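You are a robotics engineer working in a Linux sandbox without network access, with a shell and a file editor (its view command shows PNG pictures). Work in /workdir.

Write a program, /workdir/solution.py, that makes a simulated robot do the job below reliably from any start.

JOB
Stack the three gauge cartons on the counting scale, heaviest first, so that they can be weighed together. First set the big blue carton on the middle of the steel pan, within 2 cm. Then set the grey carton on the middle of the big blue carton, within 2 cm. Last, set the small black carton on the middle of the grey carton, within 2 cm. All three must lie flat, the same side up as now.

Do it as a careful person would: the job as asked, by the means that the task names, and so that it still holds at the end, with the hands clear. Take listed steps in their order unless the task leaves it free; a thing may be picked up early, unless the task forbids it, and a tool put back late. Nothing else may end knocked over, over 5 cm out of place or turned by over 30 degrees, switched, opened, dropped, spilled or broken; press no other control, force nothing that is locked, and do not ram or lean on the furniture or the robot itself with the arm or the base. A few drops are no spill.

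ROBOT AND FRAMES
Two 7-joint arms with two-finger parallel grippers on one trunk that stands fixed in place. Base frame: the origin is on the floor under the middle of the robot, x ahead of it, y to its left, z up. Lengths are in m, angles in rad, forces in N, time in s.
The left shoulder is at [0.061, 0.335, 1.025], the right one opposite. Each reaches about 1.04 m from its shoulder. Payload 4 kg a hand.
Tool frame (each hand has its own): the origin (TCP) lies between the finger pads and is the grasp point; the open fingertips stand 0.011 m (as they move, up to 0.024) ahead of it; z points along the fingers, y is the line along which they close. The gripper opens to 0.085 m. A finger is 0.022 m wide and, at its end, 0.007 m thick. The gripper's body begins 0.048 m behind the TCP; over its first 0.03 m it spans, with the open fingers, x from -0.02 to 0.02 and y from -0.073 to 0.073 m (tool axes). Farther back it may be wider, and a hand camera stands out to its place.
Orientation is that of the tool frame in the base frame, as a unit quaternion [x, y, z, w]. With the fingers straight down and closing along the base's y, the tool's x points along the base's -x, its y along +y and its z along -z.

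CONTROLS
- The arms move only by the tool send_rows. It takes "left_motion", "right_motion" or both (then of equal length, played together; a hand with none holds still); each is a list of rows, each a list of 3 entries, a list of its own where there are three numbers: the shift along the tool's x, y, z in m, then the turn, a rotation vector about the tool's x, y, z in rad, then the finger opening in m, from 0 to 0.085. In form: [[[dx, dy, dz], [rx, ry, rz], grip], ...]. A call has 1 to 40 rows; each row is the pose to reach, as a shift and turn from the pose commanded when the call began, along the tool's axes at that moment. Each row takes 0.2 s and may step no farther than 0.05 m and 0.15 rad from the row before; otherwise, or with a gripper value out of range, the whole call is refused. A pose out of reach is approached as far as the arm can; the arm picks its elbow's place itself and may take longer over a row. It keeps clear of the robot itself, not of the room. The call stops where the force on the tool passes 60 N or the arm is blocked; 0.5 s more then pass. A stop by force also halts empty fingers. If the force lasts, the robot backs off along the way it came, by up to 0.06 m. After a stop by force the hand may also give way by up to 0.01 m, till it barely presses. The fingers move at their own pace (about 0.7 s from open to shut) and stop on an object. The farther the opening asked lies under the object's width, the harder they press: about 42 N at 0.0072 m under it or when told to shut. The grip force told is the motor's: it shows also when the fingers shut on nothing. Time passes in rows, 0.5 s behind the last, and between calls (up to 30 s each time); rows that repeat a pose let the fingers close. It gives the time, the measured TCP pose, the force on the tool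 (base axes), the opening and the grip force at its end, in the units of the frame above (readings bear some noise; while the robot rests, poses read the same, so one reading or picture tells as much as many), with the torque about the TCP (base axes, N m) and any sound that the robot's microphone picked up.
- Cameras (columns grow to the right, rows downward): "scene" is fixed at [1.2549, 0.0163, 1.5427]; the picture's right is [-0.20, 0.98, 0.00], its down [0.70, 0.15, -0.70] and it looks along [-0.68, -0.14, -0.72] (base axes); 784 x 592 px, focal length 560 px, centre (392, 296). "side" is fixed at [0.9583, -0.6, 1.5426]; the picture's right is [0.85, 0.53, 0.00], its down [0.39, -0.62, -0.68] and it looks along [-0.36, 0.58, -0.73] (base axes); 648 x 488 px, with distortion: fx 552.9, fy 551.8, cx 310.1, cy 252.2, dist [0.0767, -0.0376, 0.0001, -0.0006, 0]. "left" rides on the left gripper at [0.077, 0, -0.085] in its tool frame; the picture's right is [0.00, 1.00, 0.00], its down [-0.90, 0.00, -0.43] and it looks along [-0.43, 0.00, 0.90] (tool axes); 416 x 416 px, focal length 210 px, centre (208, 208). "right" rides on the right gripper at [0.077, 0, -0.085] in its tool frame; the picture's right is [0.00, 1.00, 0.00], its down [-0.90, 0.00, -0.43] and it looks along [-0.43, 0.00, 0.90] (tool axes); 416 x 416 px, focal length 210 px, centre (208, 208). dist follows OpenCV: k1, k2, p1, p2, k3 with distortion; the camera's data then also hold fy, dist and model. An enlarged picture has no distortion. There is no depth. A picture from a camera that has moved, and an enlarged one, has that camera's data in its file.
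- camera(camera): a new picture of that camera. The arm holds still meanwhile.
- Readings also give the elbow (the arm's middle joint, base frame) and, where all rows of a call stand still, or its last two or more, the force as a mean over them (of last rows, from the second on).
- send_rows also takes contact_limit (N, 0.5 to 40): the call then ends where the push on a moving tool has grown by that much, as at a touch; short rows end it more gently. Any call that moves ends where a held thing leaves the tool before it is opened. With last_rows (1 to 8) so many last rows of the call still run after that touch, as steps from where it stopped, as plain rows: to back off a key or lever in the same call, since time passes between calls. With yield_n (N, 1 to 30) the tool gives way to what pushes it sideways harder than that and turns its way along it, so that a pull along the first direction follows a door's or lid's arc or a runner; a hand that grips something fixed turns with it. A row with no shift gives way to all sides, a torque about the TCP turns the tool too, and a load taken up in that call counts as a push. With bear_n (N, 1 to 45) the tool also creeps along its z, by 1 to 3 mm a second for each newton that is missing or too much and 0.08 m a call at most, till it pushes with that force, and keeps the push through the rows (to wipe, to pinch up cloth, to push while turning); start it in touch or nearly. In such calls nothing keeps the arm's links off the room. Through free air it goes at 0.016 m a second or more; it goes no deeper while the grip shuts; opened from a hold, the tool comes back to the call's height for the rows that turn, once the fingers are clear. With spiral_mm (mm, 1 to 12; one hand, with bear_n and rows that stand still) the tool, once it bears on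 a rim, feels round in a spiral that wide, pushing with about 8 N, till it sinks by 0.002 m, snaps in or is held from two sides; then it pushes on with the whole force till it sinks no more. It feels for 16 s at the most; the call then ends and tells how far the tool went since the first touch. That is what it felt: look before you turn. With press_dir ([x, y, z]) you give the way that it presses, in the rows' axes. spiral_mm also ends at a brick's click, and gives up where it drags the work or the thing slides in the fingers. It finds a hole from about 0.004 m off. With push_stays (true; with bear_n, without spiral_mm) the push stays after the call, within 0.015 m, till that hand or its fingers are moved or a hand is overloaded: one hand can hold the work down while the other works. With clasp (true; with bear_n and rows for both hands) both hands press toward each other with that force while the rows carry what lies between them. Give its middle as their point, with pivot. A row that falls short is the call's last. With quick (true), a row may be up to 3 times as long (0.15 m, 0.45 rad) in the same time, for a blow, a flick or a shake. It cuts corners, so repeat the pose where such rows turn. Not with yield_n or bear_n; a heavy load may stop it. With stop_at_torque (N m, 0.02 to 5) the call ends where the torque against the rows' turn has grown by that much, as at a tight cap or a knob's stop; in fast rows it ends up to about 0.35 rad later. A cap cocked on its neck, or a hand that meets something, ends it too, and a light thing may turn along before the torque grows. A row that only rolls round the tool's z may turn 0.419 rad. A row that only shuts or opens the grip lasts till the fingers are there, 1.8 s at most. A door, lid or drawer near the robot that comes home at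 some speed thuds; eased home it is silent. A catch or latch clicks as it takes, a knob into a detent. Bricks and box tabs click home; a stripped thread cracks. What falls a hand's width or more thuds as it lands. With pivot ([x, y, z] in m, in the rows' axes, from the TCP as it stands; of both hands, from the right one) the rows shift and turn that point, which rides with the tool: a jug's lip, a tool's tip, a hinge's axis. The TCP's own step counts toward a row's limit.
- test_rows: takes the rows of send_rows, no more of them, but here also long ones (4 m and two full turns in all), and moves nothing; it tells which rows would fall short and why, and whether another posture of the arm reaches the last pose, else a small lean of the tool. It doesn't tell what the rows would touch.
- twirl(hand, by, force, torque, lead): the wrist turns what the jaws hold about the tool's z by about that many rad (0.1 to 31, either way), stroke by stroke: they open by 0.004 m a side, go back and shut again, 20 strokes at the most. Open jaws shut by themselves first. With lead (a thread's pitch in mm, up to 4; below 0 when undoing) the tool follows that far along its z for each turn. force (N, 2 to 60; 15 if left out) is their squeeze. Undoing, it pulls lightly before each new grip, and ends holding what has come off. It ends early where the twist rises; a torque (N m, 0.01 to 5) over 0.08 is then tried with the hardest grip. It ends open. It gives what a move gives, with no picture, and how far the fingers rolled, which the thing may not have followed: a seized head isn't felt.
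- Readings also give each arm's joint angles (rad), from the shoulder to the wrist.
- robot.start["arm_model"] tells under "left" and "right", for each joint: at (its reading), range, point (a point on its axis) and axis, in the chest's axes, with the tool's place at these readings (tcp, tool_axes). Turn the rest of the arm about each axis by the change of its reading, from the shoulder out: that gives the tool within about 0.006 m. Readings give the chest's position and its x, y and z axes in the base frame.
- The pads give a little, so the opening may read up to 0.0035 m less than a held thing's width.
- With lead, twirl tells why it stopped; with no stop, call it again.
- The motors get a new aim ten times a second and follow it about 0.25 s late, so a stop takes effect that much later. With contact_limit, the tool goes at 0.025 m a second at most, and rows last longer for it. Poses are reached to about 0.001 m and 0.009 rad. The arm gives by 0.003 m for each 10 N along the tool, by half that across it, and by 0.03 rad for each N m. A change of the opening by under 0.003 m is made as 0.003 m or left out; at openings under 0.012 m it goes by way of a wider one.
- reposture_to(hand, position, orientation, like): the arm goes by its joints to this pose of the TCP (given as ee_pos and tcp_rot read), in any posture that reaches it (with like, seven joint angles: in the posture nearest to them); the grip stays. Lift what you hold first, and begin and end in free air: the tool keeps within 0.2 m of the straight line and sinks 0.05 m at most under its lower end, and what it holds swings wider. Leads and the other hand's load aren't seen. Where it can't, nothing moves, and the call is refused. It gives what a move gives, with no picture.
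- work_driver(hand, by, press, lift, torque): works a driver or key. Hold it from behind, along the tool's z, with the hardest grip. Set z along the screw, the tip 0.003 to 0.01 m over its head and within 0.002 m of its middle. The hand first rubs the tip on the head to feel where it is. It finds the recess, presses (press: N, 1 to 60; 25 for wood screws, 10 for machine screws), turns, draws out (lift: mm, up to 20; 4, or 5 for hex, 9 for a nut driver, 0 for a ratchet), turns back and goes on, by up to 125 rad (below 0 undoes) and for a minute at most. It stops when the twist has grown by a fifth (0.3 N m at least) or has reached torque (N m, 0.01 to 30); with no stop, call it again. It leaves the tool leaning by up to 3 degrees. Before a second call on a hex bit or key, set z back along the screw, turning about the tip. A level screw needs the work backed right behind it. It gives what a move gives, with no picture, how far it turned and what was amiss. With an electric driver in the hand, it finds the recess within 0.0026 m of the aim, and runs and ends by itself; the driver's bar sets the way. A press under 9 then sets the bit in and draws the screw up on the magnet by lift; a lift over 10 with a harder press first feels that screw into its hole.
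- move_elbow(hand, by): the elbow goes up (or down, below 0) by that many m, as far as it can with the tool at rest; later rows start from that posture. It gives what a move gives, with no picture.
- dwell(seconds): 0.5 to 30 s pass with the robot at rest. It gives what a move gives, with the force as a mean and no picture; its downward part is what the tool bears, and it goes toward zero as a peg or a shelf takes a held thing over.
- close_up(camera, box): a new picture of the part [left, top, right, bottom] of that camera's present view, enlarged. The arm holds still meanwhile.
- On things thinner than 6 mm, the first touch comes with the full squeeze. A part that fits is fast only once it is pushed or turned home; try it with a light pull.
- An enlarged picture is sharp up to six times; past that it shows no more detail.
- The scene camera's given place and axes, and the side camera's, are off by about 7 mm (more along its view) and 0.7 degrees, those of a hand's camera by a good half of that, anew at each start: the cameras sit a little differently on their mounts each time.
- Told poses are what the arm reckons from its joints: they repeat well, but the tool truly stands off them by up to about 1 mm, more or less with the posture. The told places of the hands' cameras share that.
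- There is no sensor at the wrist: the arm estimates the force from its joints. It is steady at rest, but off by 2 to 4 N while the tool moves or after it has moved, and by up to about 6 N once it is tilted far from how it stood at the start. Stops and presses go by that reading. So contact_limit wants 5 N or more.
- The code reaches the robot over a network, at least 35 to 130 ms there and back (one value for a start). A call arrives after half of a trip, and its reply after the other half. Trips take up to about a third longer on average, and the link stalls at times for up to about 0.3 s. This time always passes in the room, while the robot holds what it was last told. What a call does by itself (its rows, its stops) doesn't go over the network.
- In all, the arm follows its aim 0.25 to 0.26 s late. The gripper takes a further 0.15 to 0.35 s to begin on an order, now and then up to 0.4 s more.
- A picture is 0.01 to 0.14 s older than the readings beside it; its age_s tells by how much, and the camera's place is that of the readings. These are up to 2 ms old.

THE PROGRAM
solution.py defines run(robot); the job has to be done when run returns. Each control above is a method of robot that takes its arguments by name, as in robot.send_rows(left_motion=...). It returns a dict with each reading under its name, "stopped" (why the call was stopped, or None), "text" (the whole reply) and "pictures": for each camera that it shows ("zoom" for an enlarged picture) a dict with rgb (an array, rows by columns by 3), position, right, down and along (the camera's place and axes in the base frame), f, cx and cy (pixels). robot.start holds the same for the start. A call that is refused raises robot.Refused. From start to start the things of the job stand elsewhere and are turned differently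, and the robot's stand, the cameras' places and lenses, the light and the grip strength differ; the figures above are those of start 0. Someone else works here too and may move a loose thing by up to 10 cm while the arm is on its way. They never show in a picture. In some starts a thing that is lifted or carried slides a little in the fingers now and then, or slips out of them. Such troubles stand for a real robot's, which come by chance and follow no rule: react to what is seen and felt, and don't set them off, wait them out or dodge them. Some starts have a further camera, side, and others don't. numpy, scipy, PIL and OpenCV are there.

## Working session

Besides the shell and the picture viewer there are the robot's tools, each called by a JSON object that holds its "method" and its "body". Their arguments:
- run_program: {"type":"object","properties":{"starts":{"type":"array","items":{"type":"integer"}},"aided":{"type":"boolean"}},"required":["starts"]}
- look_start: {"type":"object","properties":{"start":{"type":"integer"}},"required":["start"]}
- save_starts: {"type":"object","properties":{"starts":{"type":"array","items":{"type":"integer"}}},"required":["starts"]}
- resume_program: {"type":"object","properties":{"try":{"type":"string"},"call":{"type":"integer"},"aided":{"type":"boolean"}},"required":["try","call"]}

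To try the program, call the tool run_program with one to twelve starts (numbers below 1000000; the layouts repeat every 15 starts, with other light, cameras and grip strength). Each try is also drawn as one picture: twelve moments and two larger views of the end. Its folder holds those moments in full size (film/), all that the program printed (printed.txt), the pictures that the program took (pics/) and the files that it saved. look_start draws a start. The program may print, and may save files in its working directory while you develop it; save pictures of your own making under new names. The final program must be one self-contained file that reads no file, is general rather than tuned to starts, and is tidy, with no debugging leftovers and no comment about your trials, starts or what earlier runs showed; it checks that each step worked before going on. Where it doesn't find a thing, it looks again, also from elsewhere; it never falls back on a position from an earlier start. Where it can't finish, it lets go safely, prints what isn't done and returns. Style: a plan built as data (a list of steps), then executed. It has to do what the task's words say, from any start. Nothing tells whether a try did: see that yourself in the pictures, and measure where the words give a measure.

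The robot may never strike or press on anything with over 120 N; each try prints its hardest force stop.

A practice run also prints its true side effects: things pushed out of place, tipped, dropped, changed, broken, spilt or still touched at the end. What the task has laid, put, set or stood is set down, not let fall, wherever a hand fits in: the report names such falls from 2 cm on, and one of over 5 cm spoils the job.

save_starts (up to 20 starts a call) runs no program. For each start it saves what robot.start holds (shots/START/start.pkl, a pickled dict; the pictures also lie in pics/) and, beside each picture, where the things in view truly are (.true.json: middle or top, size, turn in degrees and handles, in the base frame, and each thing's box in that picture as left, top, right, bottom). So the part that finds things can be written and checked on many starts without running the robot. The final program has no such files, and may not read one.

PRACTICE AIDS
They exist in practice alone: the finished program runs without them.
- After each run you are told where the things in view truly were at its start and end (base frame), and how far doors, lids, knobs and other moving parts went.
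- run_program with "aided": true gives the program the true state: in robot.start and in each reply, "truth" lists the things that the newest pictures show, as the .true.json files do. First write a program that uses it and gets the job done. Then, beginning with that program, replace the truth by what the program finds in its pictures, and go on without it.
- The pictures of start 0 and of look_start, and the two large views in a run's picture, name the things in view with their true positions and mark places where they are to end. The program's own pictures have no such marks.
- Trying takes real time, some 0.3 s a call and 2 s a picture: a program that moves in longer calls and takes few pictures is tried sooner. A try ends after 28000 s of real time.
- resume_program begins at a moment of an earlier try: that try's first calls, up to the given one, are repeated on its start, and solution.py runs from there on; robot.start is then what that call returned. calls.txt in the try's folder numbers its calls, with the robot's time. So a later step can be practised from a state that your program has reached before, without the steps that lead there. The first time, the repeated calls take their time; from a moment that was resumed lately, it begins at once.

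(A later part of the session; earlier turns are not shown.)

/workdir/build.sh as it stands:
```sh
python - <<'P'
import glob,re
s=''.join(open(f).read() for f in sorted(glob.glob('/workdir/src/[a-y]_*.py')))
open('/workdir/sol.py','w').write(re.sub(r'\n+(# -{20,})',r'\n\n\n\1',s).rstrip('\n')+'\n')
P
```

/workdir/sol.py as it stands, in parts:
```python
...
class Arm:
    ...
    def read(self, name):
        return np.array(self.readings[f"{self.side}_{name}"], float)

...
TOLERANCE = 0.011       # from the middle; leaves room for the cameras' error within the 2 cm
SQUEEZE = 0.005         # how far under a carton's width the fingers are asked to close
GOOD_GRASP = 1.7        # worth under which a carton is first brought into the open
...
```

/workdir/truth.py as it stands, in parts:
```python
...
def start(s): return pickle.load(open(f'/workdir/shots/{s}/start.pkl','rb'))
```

```bash
cd /workdir; python - <<'E'
import glob,re,json,os
for d in sorted(glob.glob('runs/012_*')+glob.glob('runs/018_*')):
    p=open(d+'/printed.txt').read()
    sl=re.findall(r'set the (\w+).*?row (\d+)',p)
    if not sl: continue
    calls=[l.split() for l in open(d+'/calls.txt')]
    seq=''.join({'send_rows':'s','camera':'c','test_rows':'t','reposture_to':'r'}.get(c[3],'?') for c in calls)
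    # a pick: test, camera, send, send(feel), camera, send(grip) ...
    picks=[(m.start()+len(m[1]),m[2]) for m in re.finditer(r'(?=(tcssc)(s[st]*c))',seq)]
    print(d[5:],sl)
    for i,s in picks:
        ts=[float(c[1]) for c in calls[i-1:i+len(s)]]
        print('    call',i+1,s,[round(b-a,1) for a,b in zip(ts,ts[1:])])
E
grep -v "pic#" runs/026_start106/dbg.txt | sed -n 45,62p | cut -c1-160
```

```text
012_start106 [('blue', '4')]
    call 47 sssstsc [1.8, 1.5, 1.1, 1.4, 0.0, 1.8, 0.0]
    call 61 ssstsc [1.2, 1.8, 1.3, 0.1, 3.6, 0.0]
    call 101 ssstsc [2.0, 1.5, 2.0, 0.0, 2.0, 0.0]
    call 140 ssstsc [1.5, 1.7, 2.2, 0.0, 1.6, 0.1]
012_start107 [('grey', '6'), ('grey', '4')]
    call 60 ssstsc [1.3, 1.8, 1.5, 0.2, 3.6, 0.1]
    call 84 ssstsstsc [2.0, 1.9, 2.0, 0.2, 1.7, 1.5, 0.1, 2.7, 0.1]
    call 103 sssstsc [2.2, 1.9, 1.2, 1.5, 0.1, 2.1, 0.1]
    call 117 ssstsc [1.5, 1.8, 2.2, 0.2, 1.8, 0.2]
    call 144 ssstsc [1.3, 1.8, 0.9, 0.2, 4.3, 0.1]
    call 165 ssstsc [1.8, 1.8, 2.3, 0.1, 3.1, 0.1]
012_start108 [('black', '1')]
    call 43 ssstsc [1.6, 1.6, 1.4, 0.1, 3.1, 0.1]
    call 71 ssstsc [2.0, 1.6, 2.0, 0.1, 2.5, 0.1]
    call 98 ssstsstsc [1.3, 2.3, 2.3, 0.1, 0.5, 1.4, 0.1, 3.6, 0.1]
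    call 114 ssstsc [2.0, 1.8, 2.3, 0.2, 1.8, 0.1]
012_start111 [('blue', '6'), ('grey', '5')]
    call 76 ssstsc [2.1, 2.0, 1.3, 0.1, 2.0, 0.1]
    call 89 ssstsc [1.9, 1.8, 1.4, 0.0, 4.0, 0.0]
    call 115 ssstsc [1.8, 1.9, 1.4, 0.0, 2.2, 0.0]
    call 128 ssstsc [1.4, 1.8, 1.9, 0.1, 2.0, 0.0]
    call 155 ssstsc [1.8, 1.7, 2.2, 0.0, 2.2, 0.0]
012_start116 [('grey', '4')]
    call 57 ssstsc [1.5, 1.9, 1.5, 0.1, 3.4, 0.1]
    call 81 sssstsc [1.8, 1.8, 1.3, 1.4, 0.0, 2.2, 0.1]
    call 95 ssstsc [2.0, 1.5, 2.0, 0.1, 2.3, 0.1]
    call 123 ssstsc [1.2, 1.7, 2.2, 0.1, 1.8, 0.2]
018_start210 [('blue', '6'), ('blue', '9'), ('black', '5'), ('black', '5')]
    call 43 ssstsc [1.9, 2.2, 1.4, 0.1, 2.1, 0.1]
    call 67 ssstsstsc [1.3, 1.5, 1.5, 0.1, 2.3, 1.4, 0.0, 2.2, 0.0]
    call 86 ssstsc [1.9, 2.1, 0.7, 0.1, 2.5, 0.1]
    call 113 ssstsc [1.4, 1.8, 1.9, 0.1, 2.0, 0.0]
    call 143 ssstsc [1.3, 1.8, 1.3, 0.1, 2.1, 0.1]
    call 156 ssstsc [1.8, 2.1, 0.7, 0.1, 2.3, 0.1]
    call 169 ssstsc [1.7, 1.8, 2.1, 0.1, 2.8, 0.0]
018_start212 [('blue', '5'), ('blue', '7'), ('black', '8')]
    call 46 ssstsc [1.8, 1.7, 1.5, 0.1, 2.5, 0.1]
    call 59 ssstsstsc [1.5, 1.8, 1.8, 0.1, 2.1, 1.4, 0.2, 2.3, 0.1]
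    call 81 ssstsc [1.5, 1.6, 1.7, 0.2, 3.0, 0.2]
    call 105 ssstsc [1.5, 1.8, 2.2, 0.2, 2.4, 0.1]
    call 132 sssstsc [2.0, 1.6, 2.1, 1.4, 0.1, 2.8, 0.1]
    call 157 ssstsc [1.4, 1.6, 2.2, 0.1, 2.3, 0.1]
018_start217 [('blue', '6'), ('black', '5')]
    call 76 ssstsc [1.8, 2.1, 1.4, 0.0, 2.4, 0.1]
    call 92 ssstsc [1.7, 1.8, 1.6, 0.1, 3.7, 0.1]
    call 119 ssstsc [1.3, 1.8, 2.1, 0.1, 2.7, 0.0]
    call 148 sssstsc [1.9, 1.6, 1.4, 1.5, 0.1, 2.4, 0.1]
    call 162 ssstsc [1.3, 1.7, 0.8, 0.1, 3.7, 0.2]
    call 183 ssstsc [1.3, 1.7, 3.2, 0.1, 2.2, 0.1]
018_start220 [('black', '5')]
    call 90 ssstsc [1.9, 1.6, 1.3, 0.1, 3.6, 0.1]
    call 117 ssstsc [1.2, 1.6, 1.9, 0.1, 2.4, 0.0]
    call 146 ssstsc [1.4, 1.7, 1.3, 0.1, 2.2, 0.1]
    call 159 ssstsc [1.9, 1.7, 2.2, 0.1, 2.7, 0.0]
    TEST right hand would fall short: row 4, 5 (row 4: joint 7 at its end (1 is at the shoulder); short by 0.005 m and 0.0 rad; another posture of the arm reach
  !put_down: the right arm has no way there
RECOVER  cpu35
UNLOAD  cpu35
PUT_DOWN [ 339.  -607.3  844.8] cpu35
    send r t132 [ 340.6 -608.1  861.2] w 0.0686 g 32.0 f [0.9, -1.0, -4.8] 
  check_hold blue err[ 1.6  1.9 -1.1] tilt 0/1 slide[ 1.1  0.8 -7.9  0.4  0.4  0. ]
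    send r t134 [ 340.2 -606.2  870. ] w 0.0686 g 32.1 f [0.4, -0.9, -4.1] 
  check_hold blue err[ 1.1  2.4 -1.9] tilt 1/0 slide[  1.    1.2 -13.5   0.4   0.3   0.1]
    send r t135 [ 340.2 -606.2  871.8] w 0.0686 g 32.3 f [0.8, -1.9, -4.4] 
    send r t139 [ 340.5 -606.9  850.9] w 0.0686 g 32.3 f [0.5, -0.7, -1.2] stopped in row 16 (right hand): the force on the tool changed by as much as was asked
    send r t140 [ 340.2 -606.6  850.7] w 0.0686 g 32.6 f [-0.9, -1.2, -2.0] stopped in row 4 (right hand): the force on the tool changed by as much as was asked
  feel_down True 11.5
FIND blue cpu37
    TEST right hand would fall short: row 7, 8, 9 (row 7: joint 6, 7 at its end (1 is at the shoulder); short by 0.009 m and 0.332 rad; another posture of the a
    repo r t158 [ 325.6 -527.  1157.9] w 0.085 g 0.1 f [2.1, -1.3, 0.5] 
  reposture True [-0.5 -0.2 -0.4  1.9  0.6  1.3 -1.4]
  measure blue [ 338.7 -607.3  844.9] yaw-151 err[1.1 1.5 0.4] tilt 0/0
```

```bash
cd /workdir; sed -i 's/^SQUEEZE = 0.005 /SQUEEZE = 0.006 /' src/f_job.py; sh build.sh; cp sol.py solution.py; cp sol.py good_v3.py; diff good_v2.py solution.py; python -c "import solution"; md5sum solution.py
```

```text
1092c1092
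< SQUEEZE = 0.005         # how far under a carton's width the fingers are asked to close
---
> SQUEEZE = 0.006         # how far under a carton's width the fingers are asked to close
1196c1196
<         """Go down toward a pose; returns whether something was met on the way."""
---
>         """Go down toward a pose; returns whether something stopped the hand or held it up."""
1201c1201
<                 return False
---
>                 return arm.height_over(pose) > 0.005
1468c1468,1469
<             except Setback:
---
>             except Setback as trouble:
>                 print(f"set the {self.held.name} carton back on the bench: {trouble}")
c6ba52ee3ffb17daa3dda7ae152d6400  solution.py
```

{"method": "run_program", "body": {"starts": [237,238,239,240,241,242,243,244,245,246,247,248], "aided": false}}

```text
start 237: the program ran to its end; ended at 195 s after 118 calls; force stops 0; side effects: none; picture: runs/027_start237/film.png
truly, at the start (base frame, m): gauge carton middle [0.563, -0.1, 0.822], turned -45.0 degrees; counting scale pan top [0.849, 0.028, 0.888], turned -45.0 degrees; gauge carton middle [0.655, -0.192, 0.817], turned -45.0 degrees; gauge carton middle [0.808, -0.266, 0.809], turned -45.0 degrees; counting scale tare button middle [0.639, -0.054, 0.847], slid to -0.0 (shut 0.0, open 0.003); counting scale one piece button middle [0.688, -0.104, 0.847], slid to -0.0 (shut 0.0, open 0.003)
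truly, at the end (base frame, m): gauge carton middle [0.845, 0.023, 0.909], turned -44.0 degrees; counting scale pan top [0.849, 0.028, 0.887], turned -45.0 degrees; gauge carton middle [0.849, 0.026, 0.949], turned -44.0 degrees; gauge carton middle [0.848, 0.025, 0.975], turned -45.0 degrees
truly, parts that move: counting scale tare button slides from 0 (shut) to 3 (open) mm: -0 at the start, -0 to -0 on the way, -0 at the end; counting scale one piece button slides from 0 (shut) to 3 (open) mm: -0 at the start, -0 to -0 on the way, -0 at the end; counting scale power switch turns from 0 (shut) to 70 (open) degrees: 0 at the start, 0 to 0 on the way, 0 at the end; scale pan slides from -2 (shut) to 6 (open) mm: -0 at the start, -0 to 1.6 on the way, 1.2 at the end; first sorting bench top drawer slides from 0 (shut) to 380 (open) mm: 0 at the start, 0 to 0 on the way, 0 at the end; first sorting bench middle drawer slides from 0 (shut) to 380 (open) mm: 0 at the start, 0 to 0 on the way, 0 at the end

start 238: the program ran to its end; ended at 249 s after 150 calls; force stops 0; side effects: none; picture: runs/027_start238/film.png
truly, at the start (base frame, m): gauge carton middle [0.544, 0.01, 0.822], turned -45.0 degrees; counting scale pan top [0.848, 0.099, 0.888], turned -45.0 degrees; gauge carton middle [0.644, -0.073, 0.817], turned -45.0 degrees; gauge carton middle [0.682, -0.228, 0.809], turned -45.0 degrees; counting scale tare button middle [0.639, 0.017, 0.847], slid to -0.0 (shut 0.0, open 0.003); counting scale one piece button middle [0.688, -0.033, 0.847], slid to -0.0 (shut 0.0, open 0.003); counting scale power switch middle [0.753, -0.109, 0.845], turned to 0.0 degrees (shut 0.0, open 70.0)
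truly, at the end (base frame, m): gauge carton middle [0.845, 0.096, 0.909], turned -59.0 degrees; counting scale pan top [0.848, 0.099, 0.887], turned -45.0 degrees; gauge carton middle [0.85, 0.098, 0.949], turned -59.0 degrees; gauge carton middle [0.849, 0.098, 0.975], turned -59.0 degrees
truly, parts that move: counting scale tare button slides from 0 (shut) to 3 (open) mm: -0 at the start, -0 to -0 on the way, -0 at the end; counting scale one piece button slides from 0 (shut) to 3 (open) mm: -0 at the start, -0 to -0 on the way, -0 at the end; counting scale power switch turns from 0 (shut) to 70 (open) degrees: 0 at the start, 0 to 0 on the way, 0 at the end; scale pan slides from -2 (shut) to 6 (open) mm: -0 at the start, -0 to 1.6 on the way, 1.2 at the end; first sorting bench top drawer slides from 0 (shut) to 380 (open) mm: 0 at the start, 0 to 0 on the way, 0 at the end; first sorting bench middle drawer slides from 0 (shut) to 380 (open) mm: 0 at the start, 0 to 0 on the way, 0 at the end

start 239: the program ran to its end; ended at 222 s after 136 calls; force stops 0; side effects: none; picture: runs/027_start239/film.png
truly, at the start (base frame, m): gauge carton middle [0.6, -0.174, 0.822], turned -45.0 degrees; counting scale pan top [0.884, 0.064, 0.888], turned -45.0 degrees; gauge carton middle [0.658, -0.219, 0.817], turned -45.0 degrees; gauge carton middle [0.798, -0.296, 0.809], turned -45.0 degrees; counting scale tare button middle [0.674, -0.019, 0.847], slid to -0.0 (shut 0.0, open 0.003); counting scale one piece button middle [0.723, -0.069, 0.847], slid to -0.0 (shut 0.0, open 0.003)
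truly, at the end (base frame, m): gauge carton middle [0.881, 0.058, 0.909], turned -55.0 degrees; counting scale pan top [0.884, 0.064, 0.887], turned -45.0 degrees; gauge carton middle [0.885, 0.06, 0.949], turned -54.0 degrees; gauge carton middle [0.884, 0.059, 0.975], turned -55.0 degrees
truly, parts that move: counting scale tare button slides from 0 (shut) to 3 (open) mm: -0 at the start, -0 to -0 on the way, -0 at the end; counting scale one piece button slides from 0 (shut) to 3 (open) mm: -0 at the start, -0 to -0 on the way, -0 at the end; counting scale power switch turns from 0 (shut) to 70 (open) degrees: 0 at the start, 0 to 0 on the way, 0 at the end; scale pan slides from -2 (shut) to 6 (open) mm: -0 at the start, -0 to 1.6 on the way, 1.2 at the end; first sorting bench top drawer slides from 0 (shut) to 380 (open) mm: 0 at the start, 0 to 0 on the way, 0 at the end; first sorting bench middle drawer slides from 0 (shut) to 380 (open) mm: 0 at the start, 0 to 0 on the way, 0 at the end

start 240: the program ran to its end; ended at 209 s after 139 calls; force stops 0; side effects: none; picture: runs/027_start240/film.png
truly, at the start (base frame, m): gauge carton middle [0.525, -0.098, 0.822], turned -45.0 degrees; counting scale pan top [0.849, 0.028, 0.888], turned -45.0 degrees; gauge carton middle [0.631, -0.182, 0.817], turned -45.0 degrees; gauge carton middle [0.701, -0.373, 0.809], turned -45.0 degrees; counting scale tare button middle [0.639, -0.054, 0.847], slid to -0.0 (shut 0.0, open 0.003); counting scale one piece button middle [0.688, -0.104, 0.847], slid to -0.0 (shut 0.0, open 0.003); scale pan middle [0.849, 0.028, 0.883], slid to -0.0 (shut -0.002, open 0.006); counting scale power switch middle [0.753, -0.18, 0.845], turned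 to 0.0 degrees (shut 0.0, open 70.0)
truly, at the end (base frame, m): gauge carton middle [0.845, 0.025, 0.909], turned -43.0 degrees; counting scale pan top [0.849, 0.028, 0.887], turned -45.0 degrees; gauge carton middle [0.85, 0.028, 0.949], turned -43.0 degrees; gauge carton middle [0.849, 0.027, 0.975], turned -43.0 degrees
truly, parts that move: counting scale tare button slides from 0 (shut) to 3 (open) mm: -0 at the start, -0 to -0 on the way, -0 at the end; counting scale one piece button slides from 0 (shut) to 3 (open) mm: -0 at the start, -0 to -0 on the way, -0 at the end; scale pan slides from -2 (shut) to 6 (open) mm: -0 at the start, -0 to 1.6 on the way, 1.2 at the end; counting scale power switch turns from 0 (shut) to 70 (open) degrees: 0 at the start, 0 to 0 on the way, 0 at the end; first sorting bench top drawer slides from 0 (shut) to 380 (open) mm: 0 at the start, 0 to 0 on the way, 0 at the end; first sorting bench middle drawer slides from 0 (shut) to 380 (open) mm: 0 at the start, 0 to 0 on the way, 0 at the end
set the blue carton on the pan: the blue carton is no longer where it was
set the blue carton on the pan: the right arm did not arrive (stopped in row 5 (right hand): the held thing left the tool; the commanded pose is now the measured one)

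start 241: the program ran to its end; ended at 232 s after 127 calls; force stops 0; side effects: none; picture: runs/027_start241/film.png
truly, at the start (base frame, m): gauge carton middle [0.374, -0.367, 0.822], turned -90.0 degrees; counting scale pan top [0.67, -0.53, 0.888], turned -90.0 degrees; gauge carton middle [0.376, -0.44, 0.817], turned -90.0 degrees; gauge carton middle [0.566, -0.719, 0.809], turned -90.0 degrees; counting scale tare button middle [0.463, -0.44, 0.847], slid to -0.0 (shut 0.0, open 0.003); counting scale one piece button middle [0.463, -0.51, 0.847], slid to -0.0 (shut 0.0, open 0.003); counting scale power switch middle [0.455, -0.61, 0.845], turned to 0.0 degrees (shut 0.0, open 70.0); scale pan middle [0.67, -0.53, 0.883], slid to -0.0 (shut -0.002, open 0.006)
truly, at the end (base frame, m): gauge carton middle [0.666, -0.526, 0.909], turned -89.0 degrees; gauge carton middle [0.671, -0.526, 0.949], turned -89.0 degrees; gauge carton middle [0.671, -0.524, 0.975], turned -89.0 degrees; counting scale tare button middle [0.463, -0.44, 0.847], slid to -0.0 (shut 0.0, open 0.003); counting scale one piece button middle [0.463, -0.51, 0.847], slid to -0.0 (shut 0.0, open 0.003); counting scale power switch middle [0.455, -0.61, 0.845], turned to 0.0 degrees (shut 0.0, open 70.0)
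truly, parts that move: counting scale tare button slides from 0 (shut) to 3 (open) mm: -0 at the start, -0 to -0 on the way, -0 at the end; counting scale one piece button slides from 0 (shut) to 3 (open) mm: -0 at the start, -0 to -0 on the way, -0 at the end; counting scale power switch turns from 0 (shut) to 70 (open) degrees: 0 at the start, 0 to 0 on the way, 0 at the end; scale pan slides from -2 (shut) to 6 (open) mm: -0 at the start, -0 to 1.7 on the way, 1.2 at the end; first sorting bench top drawer slides from 0 (shut) to 380 (open) mm: 0 at the start, 0 to 0 on the way, 0 at the end; first sorting bench middle drawer slides from 0 (shut) to 380 (open) mm: 0 at the start, 0 to 0 on the way, 0 at the end

start 242: the program ran to its end; ended at 207 s after 126 calls; force stops 0; side effects: none; picture: runs/027_start242/film.png
truly, at the start (base frame, m): gauge carton middle [0.448, -0.098, 0.822], turned -45.0 degrees; counting scale pan top [0.778, 0.099, 0.888], turned -45.0 degrees; gauge carton middle [0.532, -0.155, 0.817], turned -45.0 degrees; gauge carton middle [0.731, -0.239, 0.809], turned -45.0 degrees; counting scale tare button middle [0.568, 0.016, 0.847], slid to -0.0 (shut 0.0, open 0.003); counting scale one piece button middle [0.617, -0.033, 0.847], slid to -0.0 (shut 0.0, open 0.003); scale pan middle [0.778, 0.099, 0.883], slid to -0.0 (shut -0.002, open 0.006); counting scale power switch middle [0.682, -0.109, 0.845], turned to 0.0 degrees (shut 0.0, open 70.0)
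truly, at the end (base frame, m): gauge carton middle [0.774, 0.096, 0.909], turned -44.0 degrees; counting scale pan top [0.778, 0.099, 0.887], turned -45.0 degrees; gauge carton middle [0.778, 0.099, 0.949], turned -44.0 degrees; gauge carton middle [0.778, 0.098, 0.975], turned -44.0 degrees
truly, parts that move: counting scale tare button slides from 0 (shut) to 3 (open) mm: -0 at the start, -0 to -0 on the way, -0 at the end; counting scale one piece button slides from 0 (shut) to 3 (open) mm: -0 at the start, -0 to -0 on the way, -0 at the end; scale pan slides from -2 (shut) to 6 (open) mm: -0 at the start, -0 to 1.6 on the way, 1.2 at the end; counting scale power switch turns from 0 (shut) to 70 (open) degrees: 0 at the start, 0 to 0 on the way, 0 at the end; first sorting bench top drawer slides from 0 (shut) to 380 (open) mm: 0 at the start, 0 to 0 on the way, 0 at the end
set the blue carton on the pan: the blue carton is no longer where it was

start 243: the program ran to its end; ended at 189 s after 120 calls; force stops 0; side effects: none; picture: runs/027_start243/film.png
truly, at the start (base frame, m): gauge carton middle [0.514, 0.102, 0.824], turned -45.0 degrees; counting scale pan top [0.813, 0.135, 0.888], turned -45.0 degrees; gauge carton middle [0.508, -0.054, 0.817], turned -45.0 degrees; gauge carton middle [0.677, -0.082, 0.809], turned -45.0 degrees; counting scale tare button middle [0.603, 0.052, 0.847], slid to -0.0 (shut 0.0, open 0.003); counting scale one piece button middle [0.653, 0.002, 0.847], slid to -0.0 (shut 0.0, open 0.003); counting scale power switch middle [0.718, -0.074, 0.845], turned to 0.0 degrees (shut 0.0, open 70.0); large hex nut middle [0.744, -0.216, 0.812], turned -70.0 degrees
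truly, at the end (base frame, m): gauge carton middle [0.809, 0.13, 0.909], turned -44.0 degrees; counting scale pan top [0.813, 0.135, 0.887], turned -45.0 degrees; gauge carton middle [0.814, 0.133, 0.949], turned -43.0 degrees; gauge carton middle [0.814, 0.132, 0.975], turned -44.0 degrees
truly, parts that move: counting scale tare button slides from 0 (shut) to 3 (open) mm: -0 at the start, -0 to -0 on the way, -0 at the end; counting scale one piece button slides from 0 (shut) to 3 (open) mm: -0 at the start, -0 to -0 on the way, -0 at the end; counting scale power switch turns from 0 (shut) to 70 (open) degrees: 0 at the start, 0 to 0 on the way, 0 at the end; scale pan slides from -2 (shut) to 6 (open) mm: -0 at the start, -0 to 1.7 on the way, 1.2 at the end; first sorting bench top drawer slides from 0 (shut) to 380 (open) mm: 0 at the start, 0 to 0 on the way, 0 at the end

start 244: the program ran to its end; ended at 265 s after 174 calls; force stops 0; side effects: none; picture: runs/027_start244/film.png
truly, at the start (base frame, m): gauge carton middle [0.583, -0.094, 0.822], turned -45.0 degrees; counting scale pan top [0.884, 0.064, 0.888], turned -45.0 degrees; gauge carton middle [0.713, -0.175, 0.817], turned -45.0 degrees; gauge carton middle [0.74, -0.276, 0.809], turned -45.0 degrees
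truly, at the end (base frame, m): gauge carton middle [0.879, 0.062, 0.909], turned -79.0 degrees; counting scale pan top [0.884, 0.064, 0.887], turned -45.0 degrees; gauge carton middle [0.884, 0.064, 0.949], turned -79.0 degrees; gauge carton middle [0.883, 0.064, 0.975], turned -79.0 degrees
truly, parts that move: counting scale tare button slides from 0 (shut) to 3 (open) mm: -0 at the start, -0 to -0 on the way, -0 at the end; counting scale one piece button slides from 0 (shut) to 3 (open) mm: -0 at the start, -0 to -0 on the way, -0 at the end; counting scale power switch turns from 0 (shut) to 70 (open) degrees: 0 at the start, 0 to 0 on the way, 0 at the end; scale pan slides from -2 (shut) to 6 (open) mm: -0 at the start, -0 to 1.6 on the way, 1.2 at the end; first sorting bench top drawer slides from 0 (shut) to 380 (open) mm: 0 at the start, 0 to 0 on the way, 0 at the end; first sorting bench middle drawer slides from 0 (shut) to 380 (open) mm: 0 at the start, 0 to 0 on the way, 0 at the end
set the grey carton on the blue one: the right arm did not arrive (stopped in row 6 (right hand): the held thing left the tool; the commanded pose is now the measured one)
set the grey carton on the blue one: the right arm did not arrive (stopped in row 4 (right hand): the held thing left the tool; the commanded pose is now the measured one)

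start 245: the program ran to its end; ended at 221 s after 129 calls; force stops 0; side effects: none; picture: runs/027_start245/film.png
truly, at the start (base frame, m): gauge carton middle [0.664, 0.115, 0.824], turned -45.0 degrees; counting scale pan top [0.884, 0.064, 0.888], turned -45.0 degrees; gauge carton middle [0.661, -0.159, 0.817], turned -45.0 degrees; gauge carton middle [0.782, -0.195, 0.809], turned -45.0 degrees; counting scale tare button middle [0.674, -0.019, 0.847], slid to -0.0 (shut 0.0, open 0.003); counting scale one piece button middle [0.723, -0.068, 0.847], slid to -0.0 (shut 0.0, open 0.003); counting scale power switch middle [0.788, -0.145, 0.845], turned to 0.0 degrees (shut 0.0, open 70.0)
truly, at the end (base frame, m): gauge carton middle [0.878, 0.061, 0.909], turned -50.0 degrees; counting scale pan top [0.884, 0.064, 0.887], turned -45.0 degrees; gauge carton middle [0.882, 0.064, 0.949], turned -49.0 degrees; gauge carton middle [0.881, 0.064, 0.975], turned -50.0 degrees
truly, parts that move: counting scale tare button slides from 0 (shut) to 3 (open) mm: -0 at the start, -0 to -0 on the way, -0 at the end; counting scale one piece button slides from 0 (shut) to 3 (open) mm: -0 at the start, -0 to -0 on the way, -0 at the end; counting scale power switch turns from 0 (shut) to 70 (open) degrees: 0 at the start, 0 to 0 on the way, 0 at the end; scale pan slides from -2 (shut) to 6 (open) mm: -0 at the start, -0 to 1.6 on the way, 1.2 at the end; first sorting bench top drawer slides from 0 (shut) to 380 (open) mm: 0 at the start, 0 to 0 on the way, 0 at the end; first sorting bench middle drawer slides from 0 (shut) to 380 (open) mm: 0 at the start, 0 to 0 on the way, 0 at the end

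start 246: the program ran to its end; ended at 289 s after 199 calls; force stops 0; side effects: gauge box was dropped, not set down; picture: runs/027_start246/film.png
truly, at the start (base frame, m): gauge carton middle [0.505, -0.027, 0.822], turned -45.0 degrees; counting scale pan top [0.848, 0.099, 0.888], turned -45.0 degrees; gauge carton middle [0.646, -0.114, 0.817], turned -45.0 degrees; gauge carton middle [0.677, -0.196, 0.809], turned -45.0 degrees; counting scale tare button middle [0.639, 0.017, 0.847], slid to -0.0 (shut 0.0, open 0.003); counting scale one piece button middle [0.688, -0.033, 0.847], slid to -0.0 (shut 0.0, open 0.003); counting scale power switch middle [0.753, -0.109, 0.845], turned to 0.0 degrees (shut 0.0, open 70.0); large hex nut middle [0.819, -0.29, 0.812], turned -70.0 degrees
truly, at the end (base frame, m): gauge carton middle [0.842, 0.097, 0.91], turned -59.0 degrees; counting scale pan top [0.848, 0.099, 0.887], turned -45.0 degrees; gauge carton middle [0.643, -0.075, 0.844], turned -55.0 degrees; gauge carton middle [0.677, -0.196, 0.809], turned -45.0 degrees
truly, parts that move: counting scale tare button slides from 0 (shut) to 3 (open) mm: -0 at the start, -0 to -0 on the way, -0 at the end; counting scale one piece button slides from 0 (shut) to 3 (open) mm: -0 at the start, -0 to -0 on the way, -0 at the end; counting scale power switch turns from 0 (shut) to 70 (open) degrees: 0 at the start, 0 to 0 on the way, 0 at the end; scale pan slides from -2 (shut) to 6 (open) mm: -0 at the start, -0 to 0.7 on the way, 0.7 at the end; first sorting bench top drawer slides from 0 (shut) to 380 (open) mm: 0 at the start, 0 to 0 on the way, 0 at the end
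set the grey carton on the blue one: the right arm did not arrive (stopped in row 5 (right hand): the held thing left the tool; the commanded pose is now the measured one)
set the grey carton on the blue one: the grey carton is no longer where it was
set the grey carton on the blue one: the grey carton is no longer where it was
set the grey carton on the blue one: the grey carton is no longer where it was
set the grey carton on the blue one: the grey carton is no longer where it was
set the grey carton on the blue one: the grey carton is no longer where it was
set the grey carton on the blue one: the grey carton is no longer where it was
set the grey carton on the blue one: the grey carton is no longer where it was
set the grey carton on the blue one: the grey carton is no longer where it was
set the grey carton on the blue one: the grey carton is no longer where it was
not done: set the grey carton on the blue one
not done: set the black carton on the grey one

start 247: the program ran to its end; ended at 303 s after 188 calls; force stops 0; side effects: none; picture: runs/027_start247/film.png
truly, at the start (base frame, m): gauge carton middle [0.619, 0.049, 0.822], turned -45.0 degrees; counting scale pan top [0.919, 0.099, 0.888], turned -45.0 degrees; gauge carton middle [0.66, -0.07, 0.817], turned -45.0 degrees; gauge carton middle [0.791, -0.237, 0.809], turned -45.0 degrees; counting scale tare button middle [0.709, 0.017, 0.847], slid to -0.0 (shut 0.0, open 0.003)
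truly, at the end (base frame, m): gauge carton middle [0.914, 0.098, 0.909], turned -95.0 degrees; counting scale pan top [0.919, 0.099, 0.887], turned -45.0 degrees; gauge carton middle [0.918, 0.096, 0.949], turned -95.0 degrees; gauge carton middle [0.916, 0.096, 0.975], turned -96.0 degrees
truly, parts that move: counting scale tare button slides from 0 (shut) to 3 (open) mm: -0 at the start, -0 to -0 on the way, -0 at the end; counting scale one piece button slides from 0 (shut) to 3 (open) mm: -0 at the start, -0 to -0 on the way, -0 at the end; counting scale power switch turns from 0 (shut) to 70 (open) degrees: 0 at the start, 0 to 0 on the way, 0 at the end; scale pan slides from -2 (shut) to 6 (open) mm: -0 at the start, -0 to 1.6 on the way, 1.2 at the end; first sorting bench top drawer slides from 0 (shut) to 380 (open) mm: 0 at the start, 0 to 0 on the way, 0 at the end; first sorting bench middle drawer slides from 0 (shut) to 380 (open) mm: 0 at the start, 0 to 0 on the way, 0 at the end
set the black carton on the grey one: the black carton is no longer where it was

start 248: the program ran to its end; ended at 202 s after 129 calls; force stops 0; side effects: none; picture: runs/027_start248/film.png
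truly, at the start (base frame, m): gauge carton middle [0.516, -0.157, 0.822], turned -45.0 degrees; counting scale pan top [0.849, 0.028, 0.888], turned -45.0 degrees; gauge carton middle [0.596, -0.214, 0.817], turned -45.0 degrees; gauge carton middle [0.677, -0.281, 0.809], turned -45.0 degrees; counting scale tare button middle [0.639, -0.054, 0.847], slid to -0.0 (shut 0.0, open 0.003); counting scale one piece button middle [0.688, -0.104, 0.847], slid to -0.0 (shut 0.0, open 0.003); large hex nut middle [0.781, -0.324, 0.812], turned -70.0 degrees
truly, at the end (base frame, m): gauge carton middle [0.844, 0.024, 0.909], turned -44.0 degrees; counting scale pan top [0.849, 0.028, 0.887], turned -45.0 degrees; gauge carton middle [0.849, 0.026, 0.949], turned -44.0 degrees; gauge carton middle [0.848, 0.025, 0.975], turned -45.0 degrees
truly, parts that move: counting scale tare button slides from 0 (shut) to 3 (open) mm: -0 at the start, -0 to -0 on the way, -0 at the end; counting scale one piece button slides from 0 (shut) to 3 (open) mm: -0 at the start, -0 to -0 on the way, -0 at the end; counting scale power switch turns from 0 (shut) to 70 (open) degrees: 0 at the start, 0 to 0 on the way, 0 at the end; scale pan slides from -2 (shut) to 6 (open) mm: -0 at the start, -0 to 1.6 on the way, 1.2 at the end; first sorting bench top drawer slides from 0 (shut) to 380 (open) mm: 0 at the start, 0 to 0 on the way, 0 at the end; first sorting bench middle drawer slides from 0 (shut) to 380 (open) mm: 0 at the start, 0 to 0 on the way, 0 at the end
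set the black carton on the grey one: the black carton is no longer where it was
```

```bash
cd /workdir; sed -n '60,112p' runs/027_start246/calls.txt | awk '{printf "%s:%s:%s ",$1,$2,substr($4,1,4)}'; echo; python - <<'E'
import cv2,numpy as np,glob
fs=sorted(glob.glob('runs/027_start246/pics/*.png'))
print([f.split('/')[-1][:-4] for f in fs])
fs=[f for f in fs if int(f.split('/')[-1][:3])>78][:12]
ims=[]
for f in fs:
    im=cv2.resize(cv2.imread(f),(416,416)); cv2.putText(im,f.split('/')[-1][:9],(5,25),0,0.8,(0,0,255),2); ims.append(im)
cv2.imwrite('/tmp/m.png',np.vstack([np.hstack(ims[i:i+4]) for i in (0,4,8)]))
E
```

```text
60:108.3:test 61:110.5:send 62:110.6:came 63:110.7:test 64:112.3:send 65:112.5:came 66:116.7:test 67:119.2:send 68:122.0:send 69:129.0:repo 70:132.0:send 71:132.1:test 72:132.2:came 73:133.1:send 74:135.5:send 75:135.6:came 76:137.1:send 77:138.9:send 78:140.3:send 79:140.5:test 80:143.9:send 81:144.0:came 82:144.8:test 83:146.3:send 84:146.4:came 85:147.9:send 86:151.9:send 87:153.6:send 88:155.2:send 89:156.6:send 90:156.7:test 91:158.3:send 92:158.3:came 93:159.0:test 94:162.0:send 95:162.1:came 96:165.4:send 97:171.8:repo 98:171.9:test 99:177.1:send 100:177.2:test 101:177.3:came 102:178.5:send 103:181.0:send 104:181.1:came 105:183.1:send 106:185.3:send 107:187.4:send 108:187.5:test 109:189.2:send 110:190.5:send 111:190.6:test 112:193.4:send 
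['000_left', '000_right', '000_scene', '000_side', '004_scene', '005_side', '011_right', '014_right', '018_right', '021_right', '025_right', '028_right', '031_right', '035_right', '038_right', '042_right', '050_left', '053_left', '057_left', '060_left', '063_left', '067_left', '070_left', '073_left', '077_left', '086_left', '089_left', '096_left', '100_left', '109_left', '113_left', '120_right', '124_right', '134_right', '136_scene', '137_side', '141_right', '144_right', '147_right', '151_right', '155_right', '159_right', '164_right', '168_right', '172_right', '176_right', '181_right', '185_right', '189_right', '193_right', '198_right', '202_right', '206_right', '210_right', '215_right', '219_right', '223_right']
```

View /tmp/m.png

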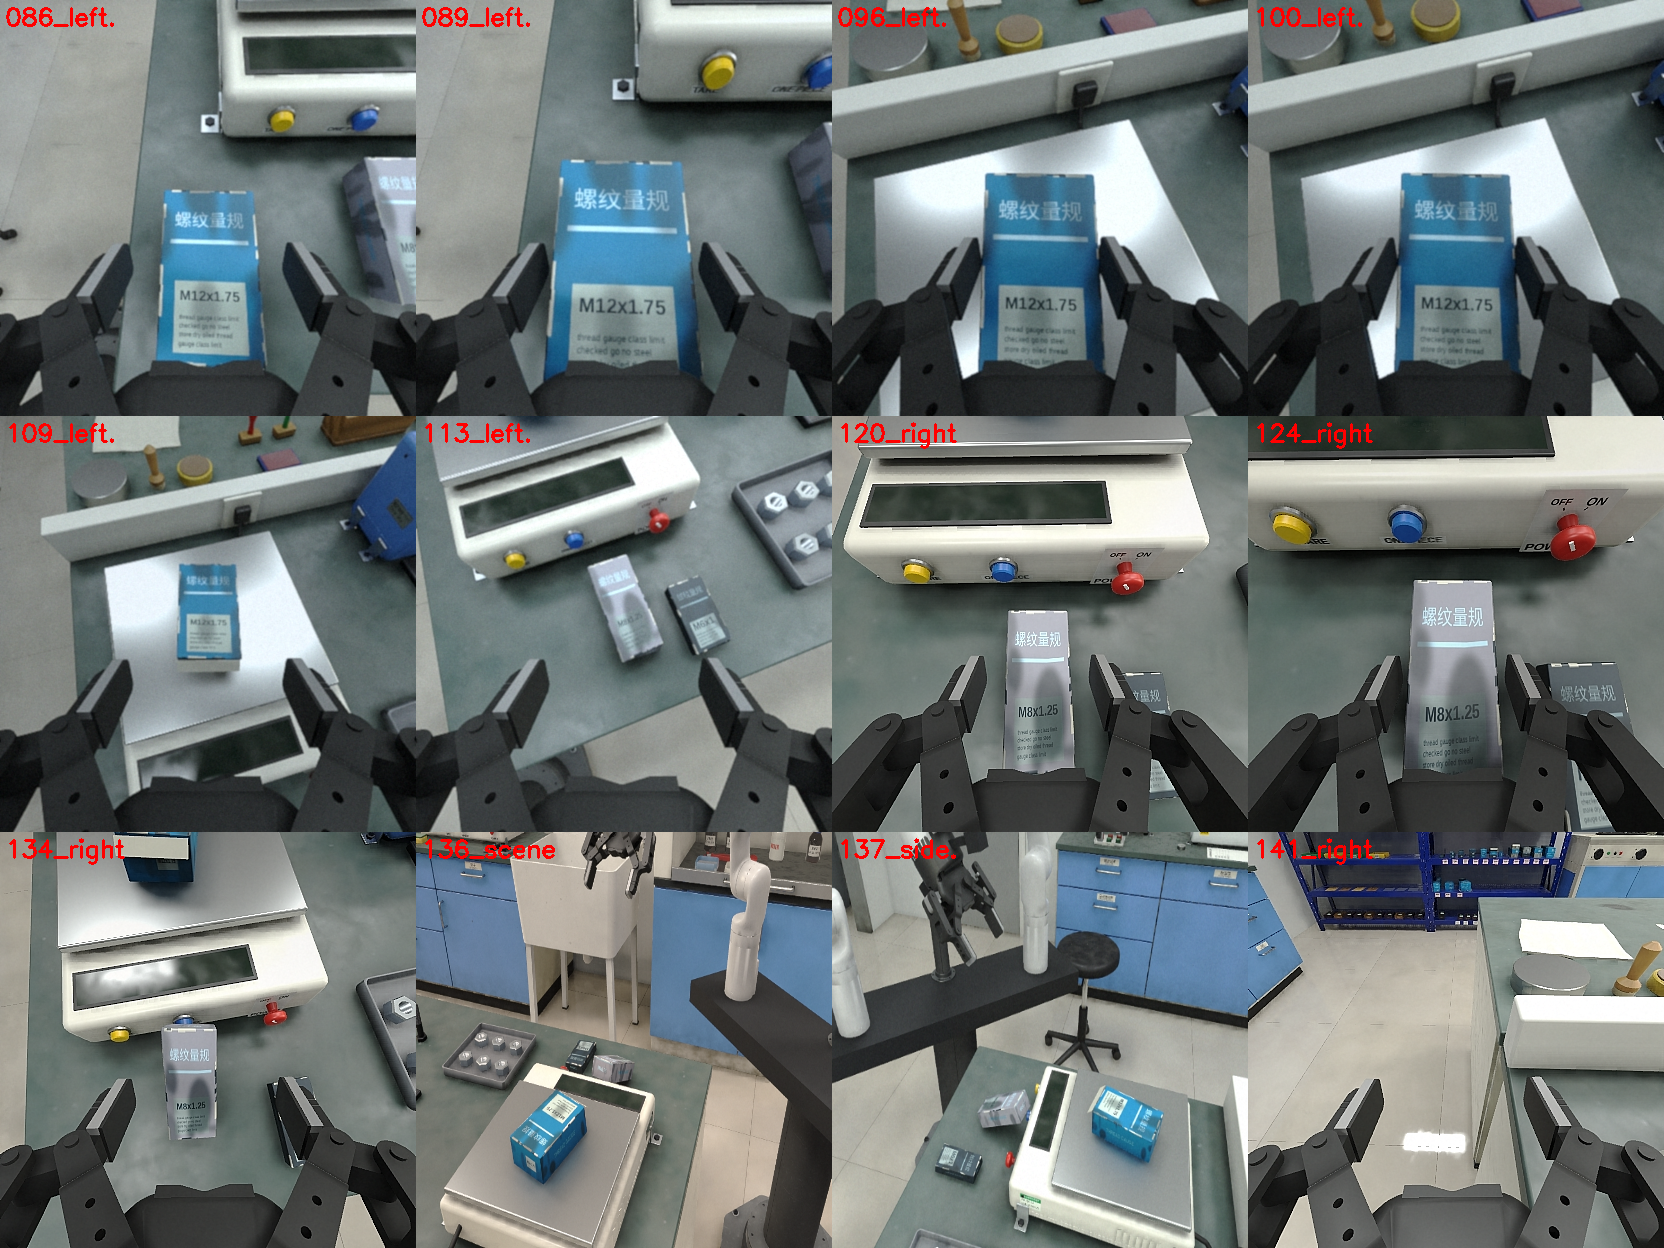

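```bash
cd /workdir; cat > solution.py <<'E'
def run(robot):
    s=robot.start
    print({k:s.get(k) for k in ('t','stopped','right_ee_pos','right_width','right_grasp_force','heard')})
    s=robot.dwell(seconds=2)
    r=robot.camera(camera='side')
    print([t for t in r.get('truth',[]) if 'carton' in t['name']])
E
python - <<'E'
import cv2,numpy as np,glob
fs=[f for f in sorted(glob.glob('/workdir/runs/027_start246/pics/*.png')) if 142<int(f.split('/')[-1][:3])<156]
fs+=[f for f in sorted(glob.glob('/workdir/runs/018_start210/pics/*.png')) if 80<int(f.split('/')[-1][:3])<100][:2]
fs+=[f for f in sorted(glob.glob('/workdir/runs/012_start107/pics/*.png')) if 98<int(f.split('/')[-1][:3])<112][:2]
ims=[]
for f in fs:
    im=cv2.resize(cv2.imread(f),(416,416)); cv2.putText(im,f.split('/')[-3][-3:]+' '+f.split('/')[-1][:9],(5,25),0,0.8,(0,0,255),2); ims.append(im)
ims+=[ims[0]*0]*8
cv2.imwrite('/tmp/m.png',np.vstack([np.hstack(ims[i:i+4]) for i in (0,4)]))
E
```

```text
(no output)
```

{"method": "resume_program", "body": {"try": "027_start246", "call": 109, "aided": true}}

```text
start 246: the program ran to its end; ended at 192 s after 2 calls; force stops 0; side effects: gauge box was dropped, not set down; picture: runs/028_start246/film.png
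truly, at the start (base frame, m): gauge carton middle [0.505, -0.027, 0.822], turned -45.0 degrees; counting scale pan top [0.848, 0.099, 0.888], turned -45.0 degrees; gauge carton middle [0.646, -0.114, 0.817], turned -45.0 degrees; gauge carton middle [0.677, -0.196, 0.809], turned -45.0 degrees; counting scale tare button middle [0.639, 0.017, 0.847], slid to -0.0 (shut 0.0, open 0.003); counting scale one piece button middle [0.688, -0.033, 0.847], slid to -0.0 (shut 0.0, open 0.003); counting scale power switch middle [0.753, -0.109, 0.845], turned to 0.0 degrees (shut 0.0, open 70.0); large hex nut middle [0.819, -0.29, 0.812], turned -70.0 degrees
truly, at the end (base frame, m): gauge carton middle [0.842, 0.097, 0.91], turned -59.0 degrees; counting scale pan top [0.848, 0.099, 0.887], turned -45.0 degrees; gauge carton middle [0.643, -0.075, 0.844], turned -55.0 degrees; gauge carton middle [0.677, -0.196, 0.809], turned -45.0 degrees; counting scale one piece button middle [0.688, -0.033, 0.847], slid to -0.0 (shut 0.0, open 0.003); counting scale power switch middle [0.753, -0.109, 0.845], turned to 0.0 degrees (shut 0.0, open 70.0); counting scale tare button middle [0.639, 0.017, 0.847], slid to -0.0 (shut 0.0, open 0.003); scale pan middle [0.848, 0.099, 0.882], slid to 0.0007 (shut -0.002, open 0.006); large hex nut middle [0.866, -0.239, 0.812], turned -63.0 degrees; large hex nut middle [0.819, -0.29, 0.812], turned -70.0 degrees; first sorting bench top drawer middle [0.735, -0.141, 0.665], slid to 0.0 (shut 0.0, open 0.38); large hex nut middle [0.903, -0.273, 0.812], turned -43.0 degrees; grey counting tray middle [0.879, -0.299, 0.81], turned -43.0 degrees; large hex nut middle [0.855, -0.324, 0.812], turned -62.0 degrees; large hex nut middle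 [0.939, -0.307, 0.812], turned -59.0 degrees; large hex nut middle [0.892, -0.358, 0.812], turned -30.0 degrees
truly, parts that move: counting scale tare button slides from 0 (shut) to 3 (open) mm: -0 at the start, -0 to -0 on the way, -0 at the end; counting scale one piece button slides from 0 (shut) to 3 (open) mm: -0 at the start, -0 to -0 on the way, -0 at the end; counting scale power switch turns from 0 (shut) to 70 (open) degrees: 0 at the start, 0 to 0 on the way, 0 at the end; scale pan slides from -2 (shut) to 6 (open) mm: -0 at the start, -0 to 0.7 on the way, 0.7 at the end; first sorting bench top drawer slides from 0 (shut) to 380 (open) mm: 0 at the start, 0 to 0 on the way, 0 at the end; first sorting bench middle drawer slides from 0 (shut) to 380 (open) mm: 0 at the start, 0 to 0 on the way, 0 at the end
{'t': 189.2, 'stopped': 'stopped in row 5 (right hand): the held thing left the tool; the commanded pose is now the measured one', 'right_ee_pos': [0.7012, -0.0548, 0.999], 'right_width': 0.044, 'right_grasp_force': 0.1, 'heard': None}
[{'name': 'gauge carton', 'centre': [0.842, 0.097, 0.91], 'size': [0.07, 0.13, 0.045], 'yaw': -59.0, 'tilt': 0, 'foot_top_z': [0.887, 0.932]}, {'name': 'gauge carton', 'centre': [0.643, -0.075, 0.844], 'size': [0.05, 0.12, 0.034], 'yaw': -55.0, 'tilt': 29, 'foot_top_z': [0.8, 0.888]}, {'name': 'gauge carton', 'centre': [0.677, -0.196, 0.809], 'size': [0.049, 0.09, 0.018], 'yaw': -45.0, 'tilt': 0, 'foot_top_z': [0.8, 0.818]}]
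```

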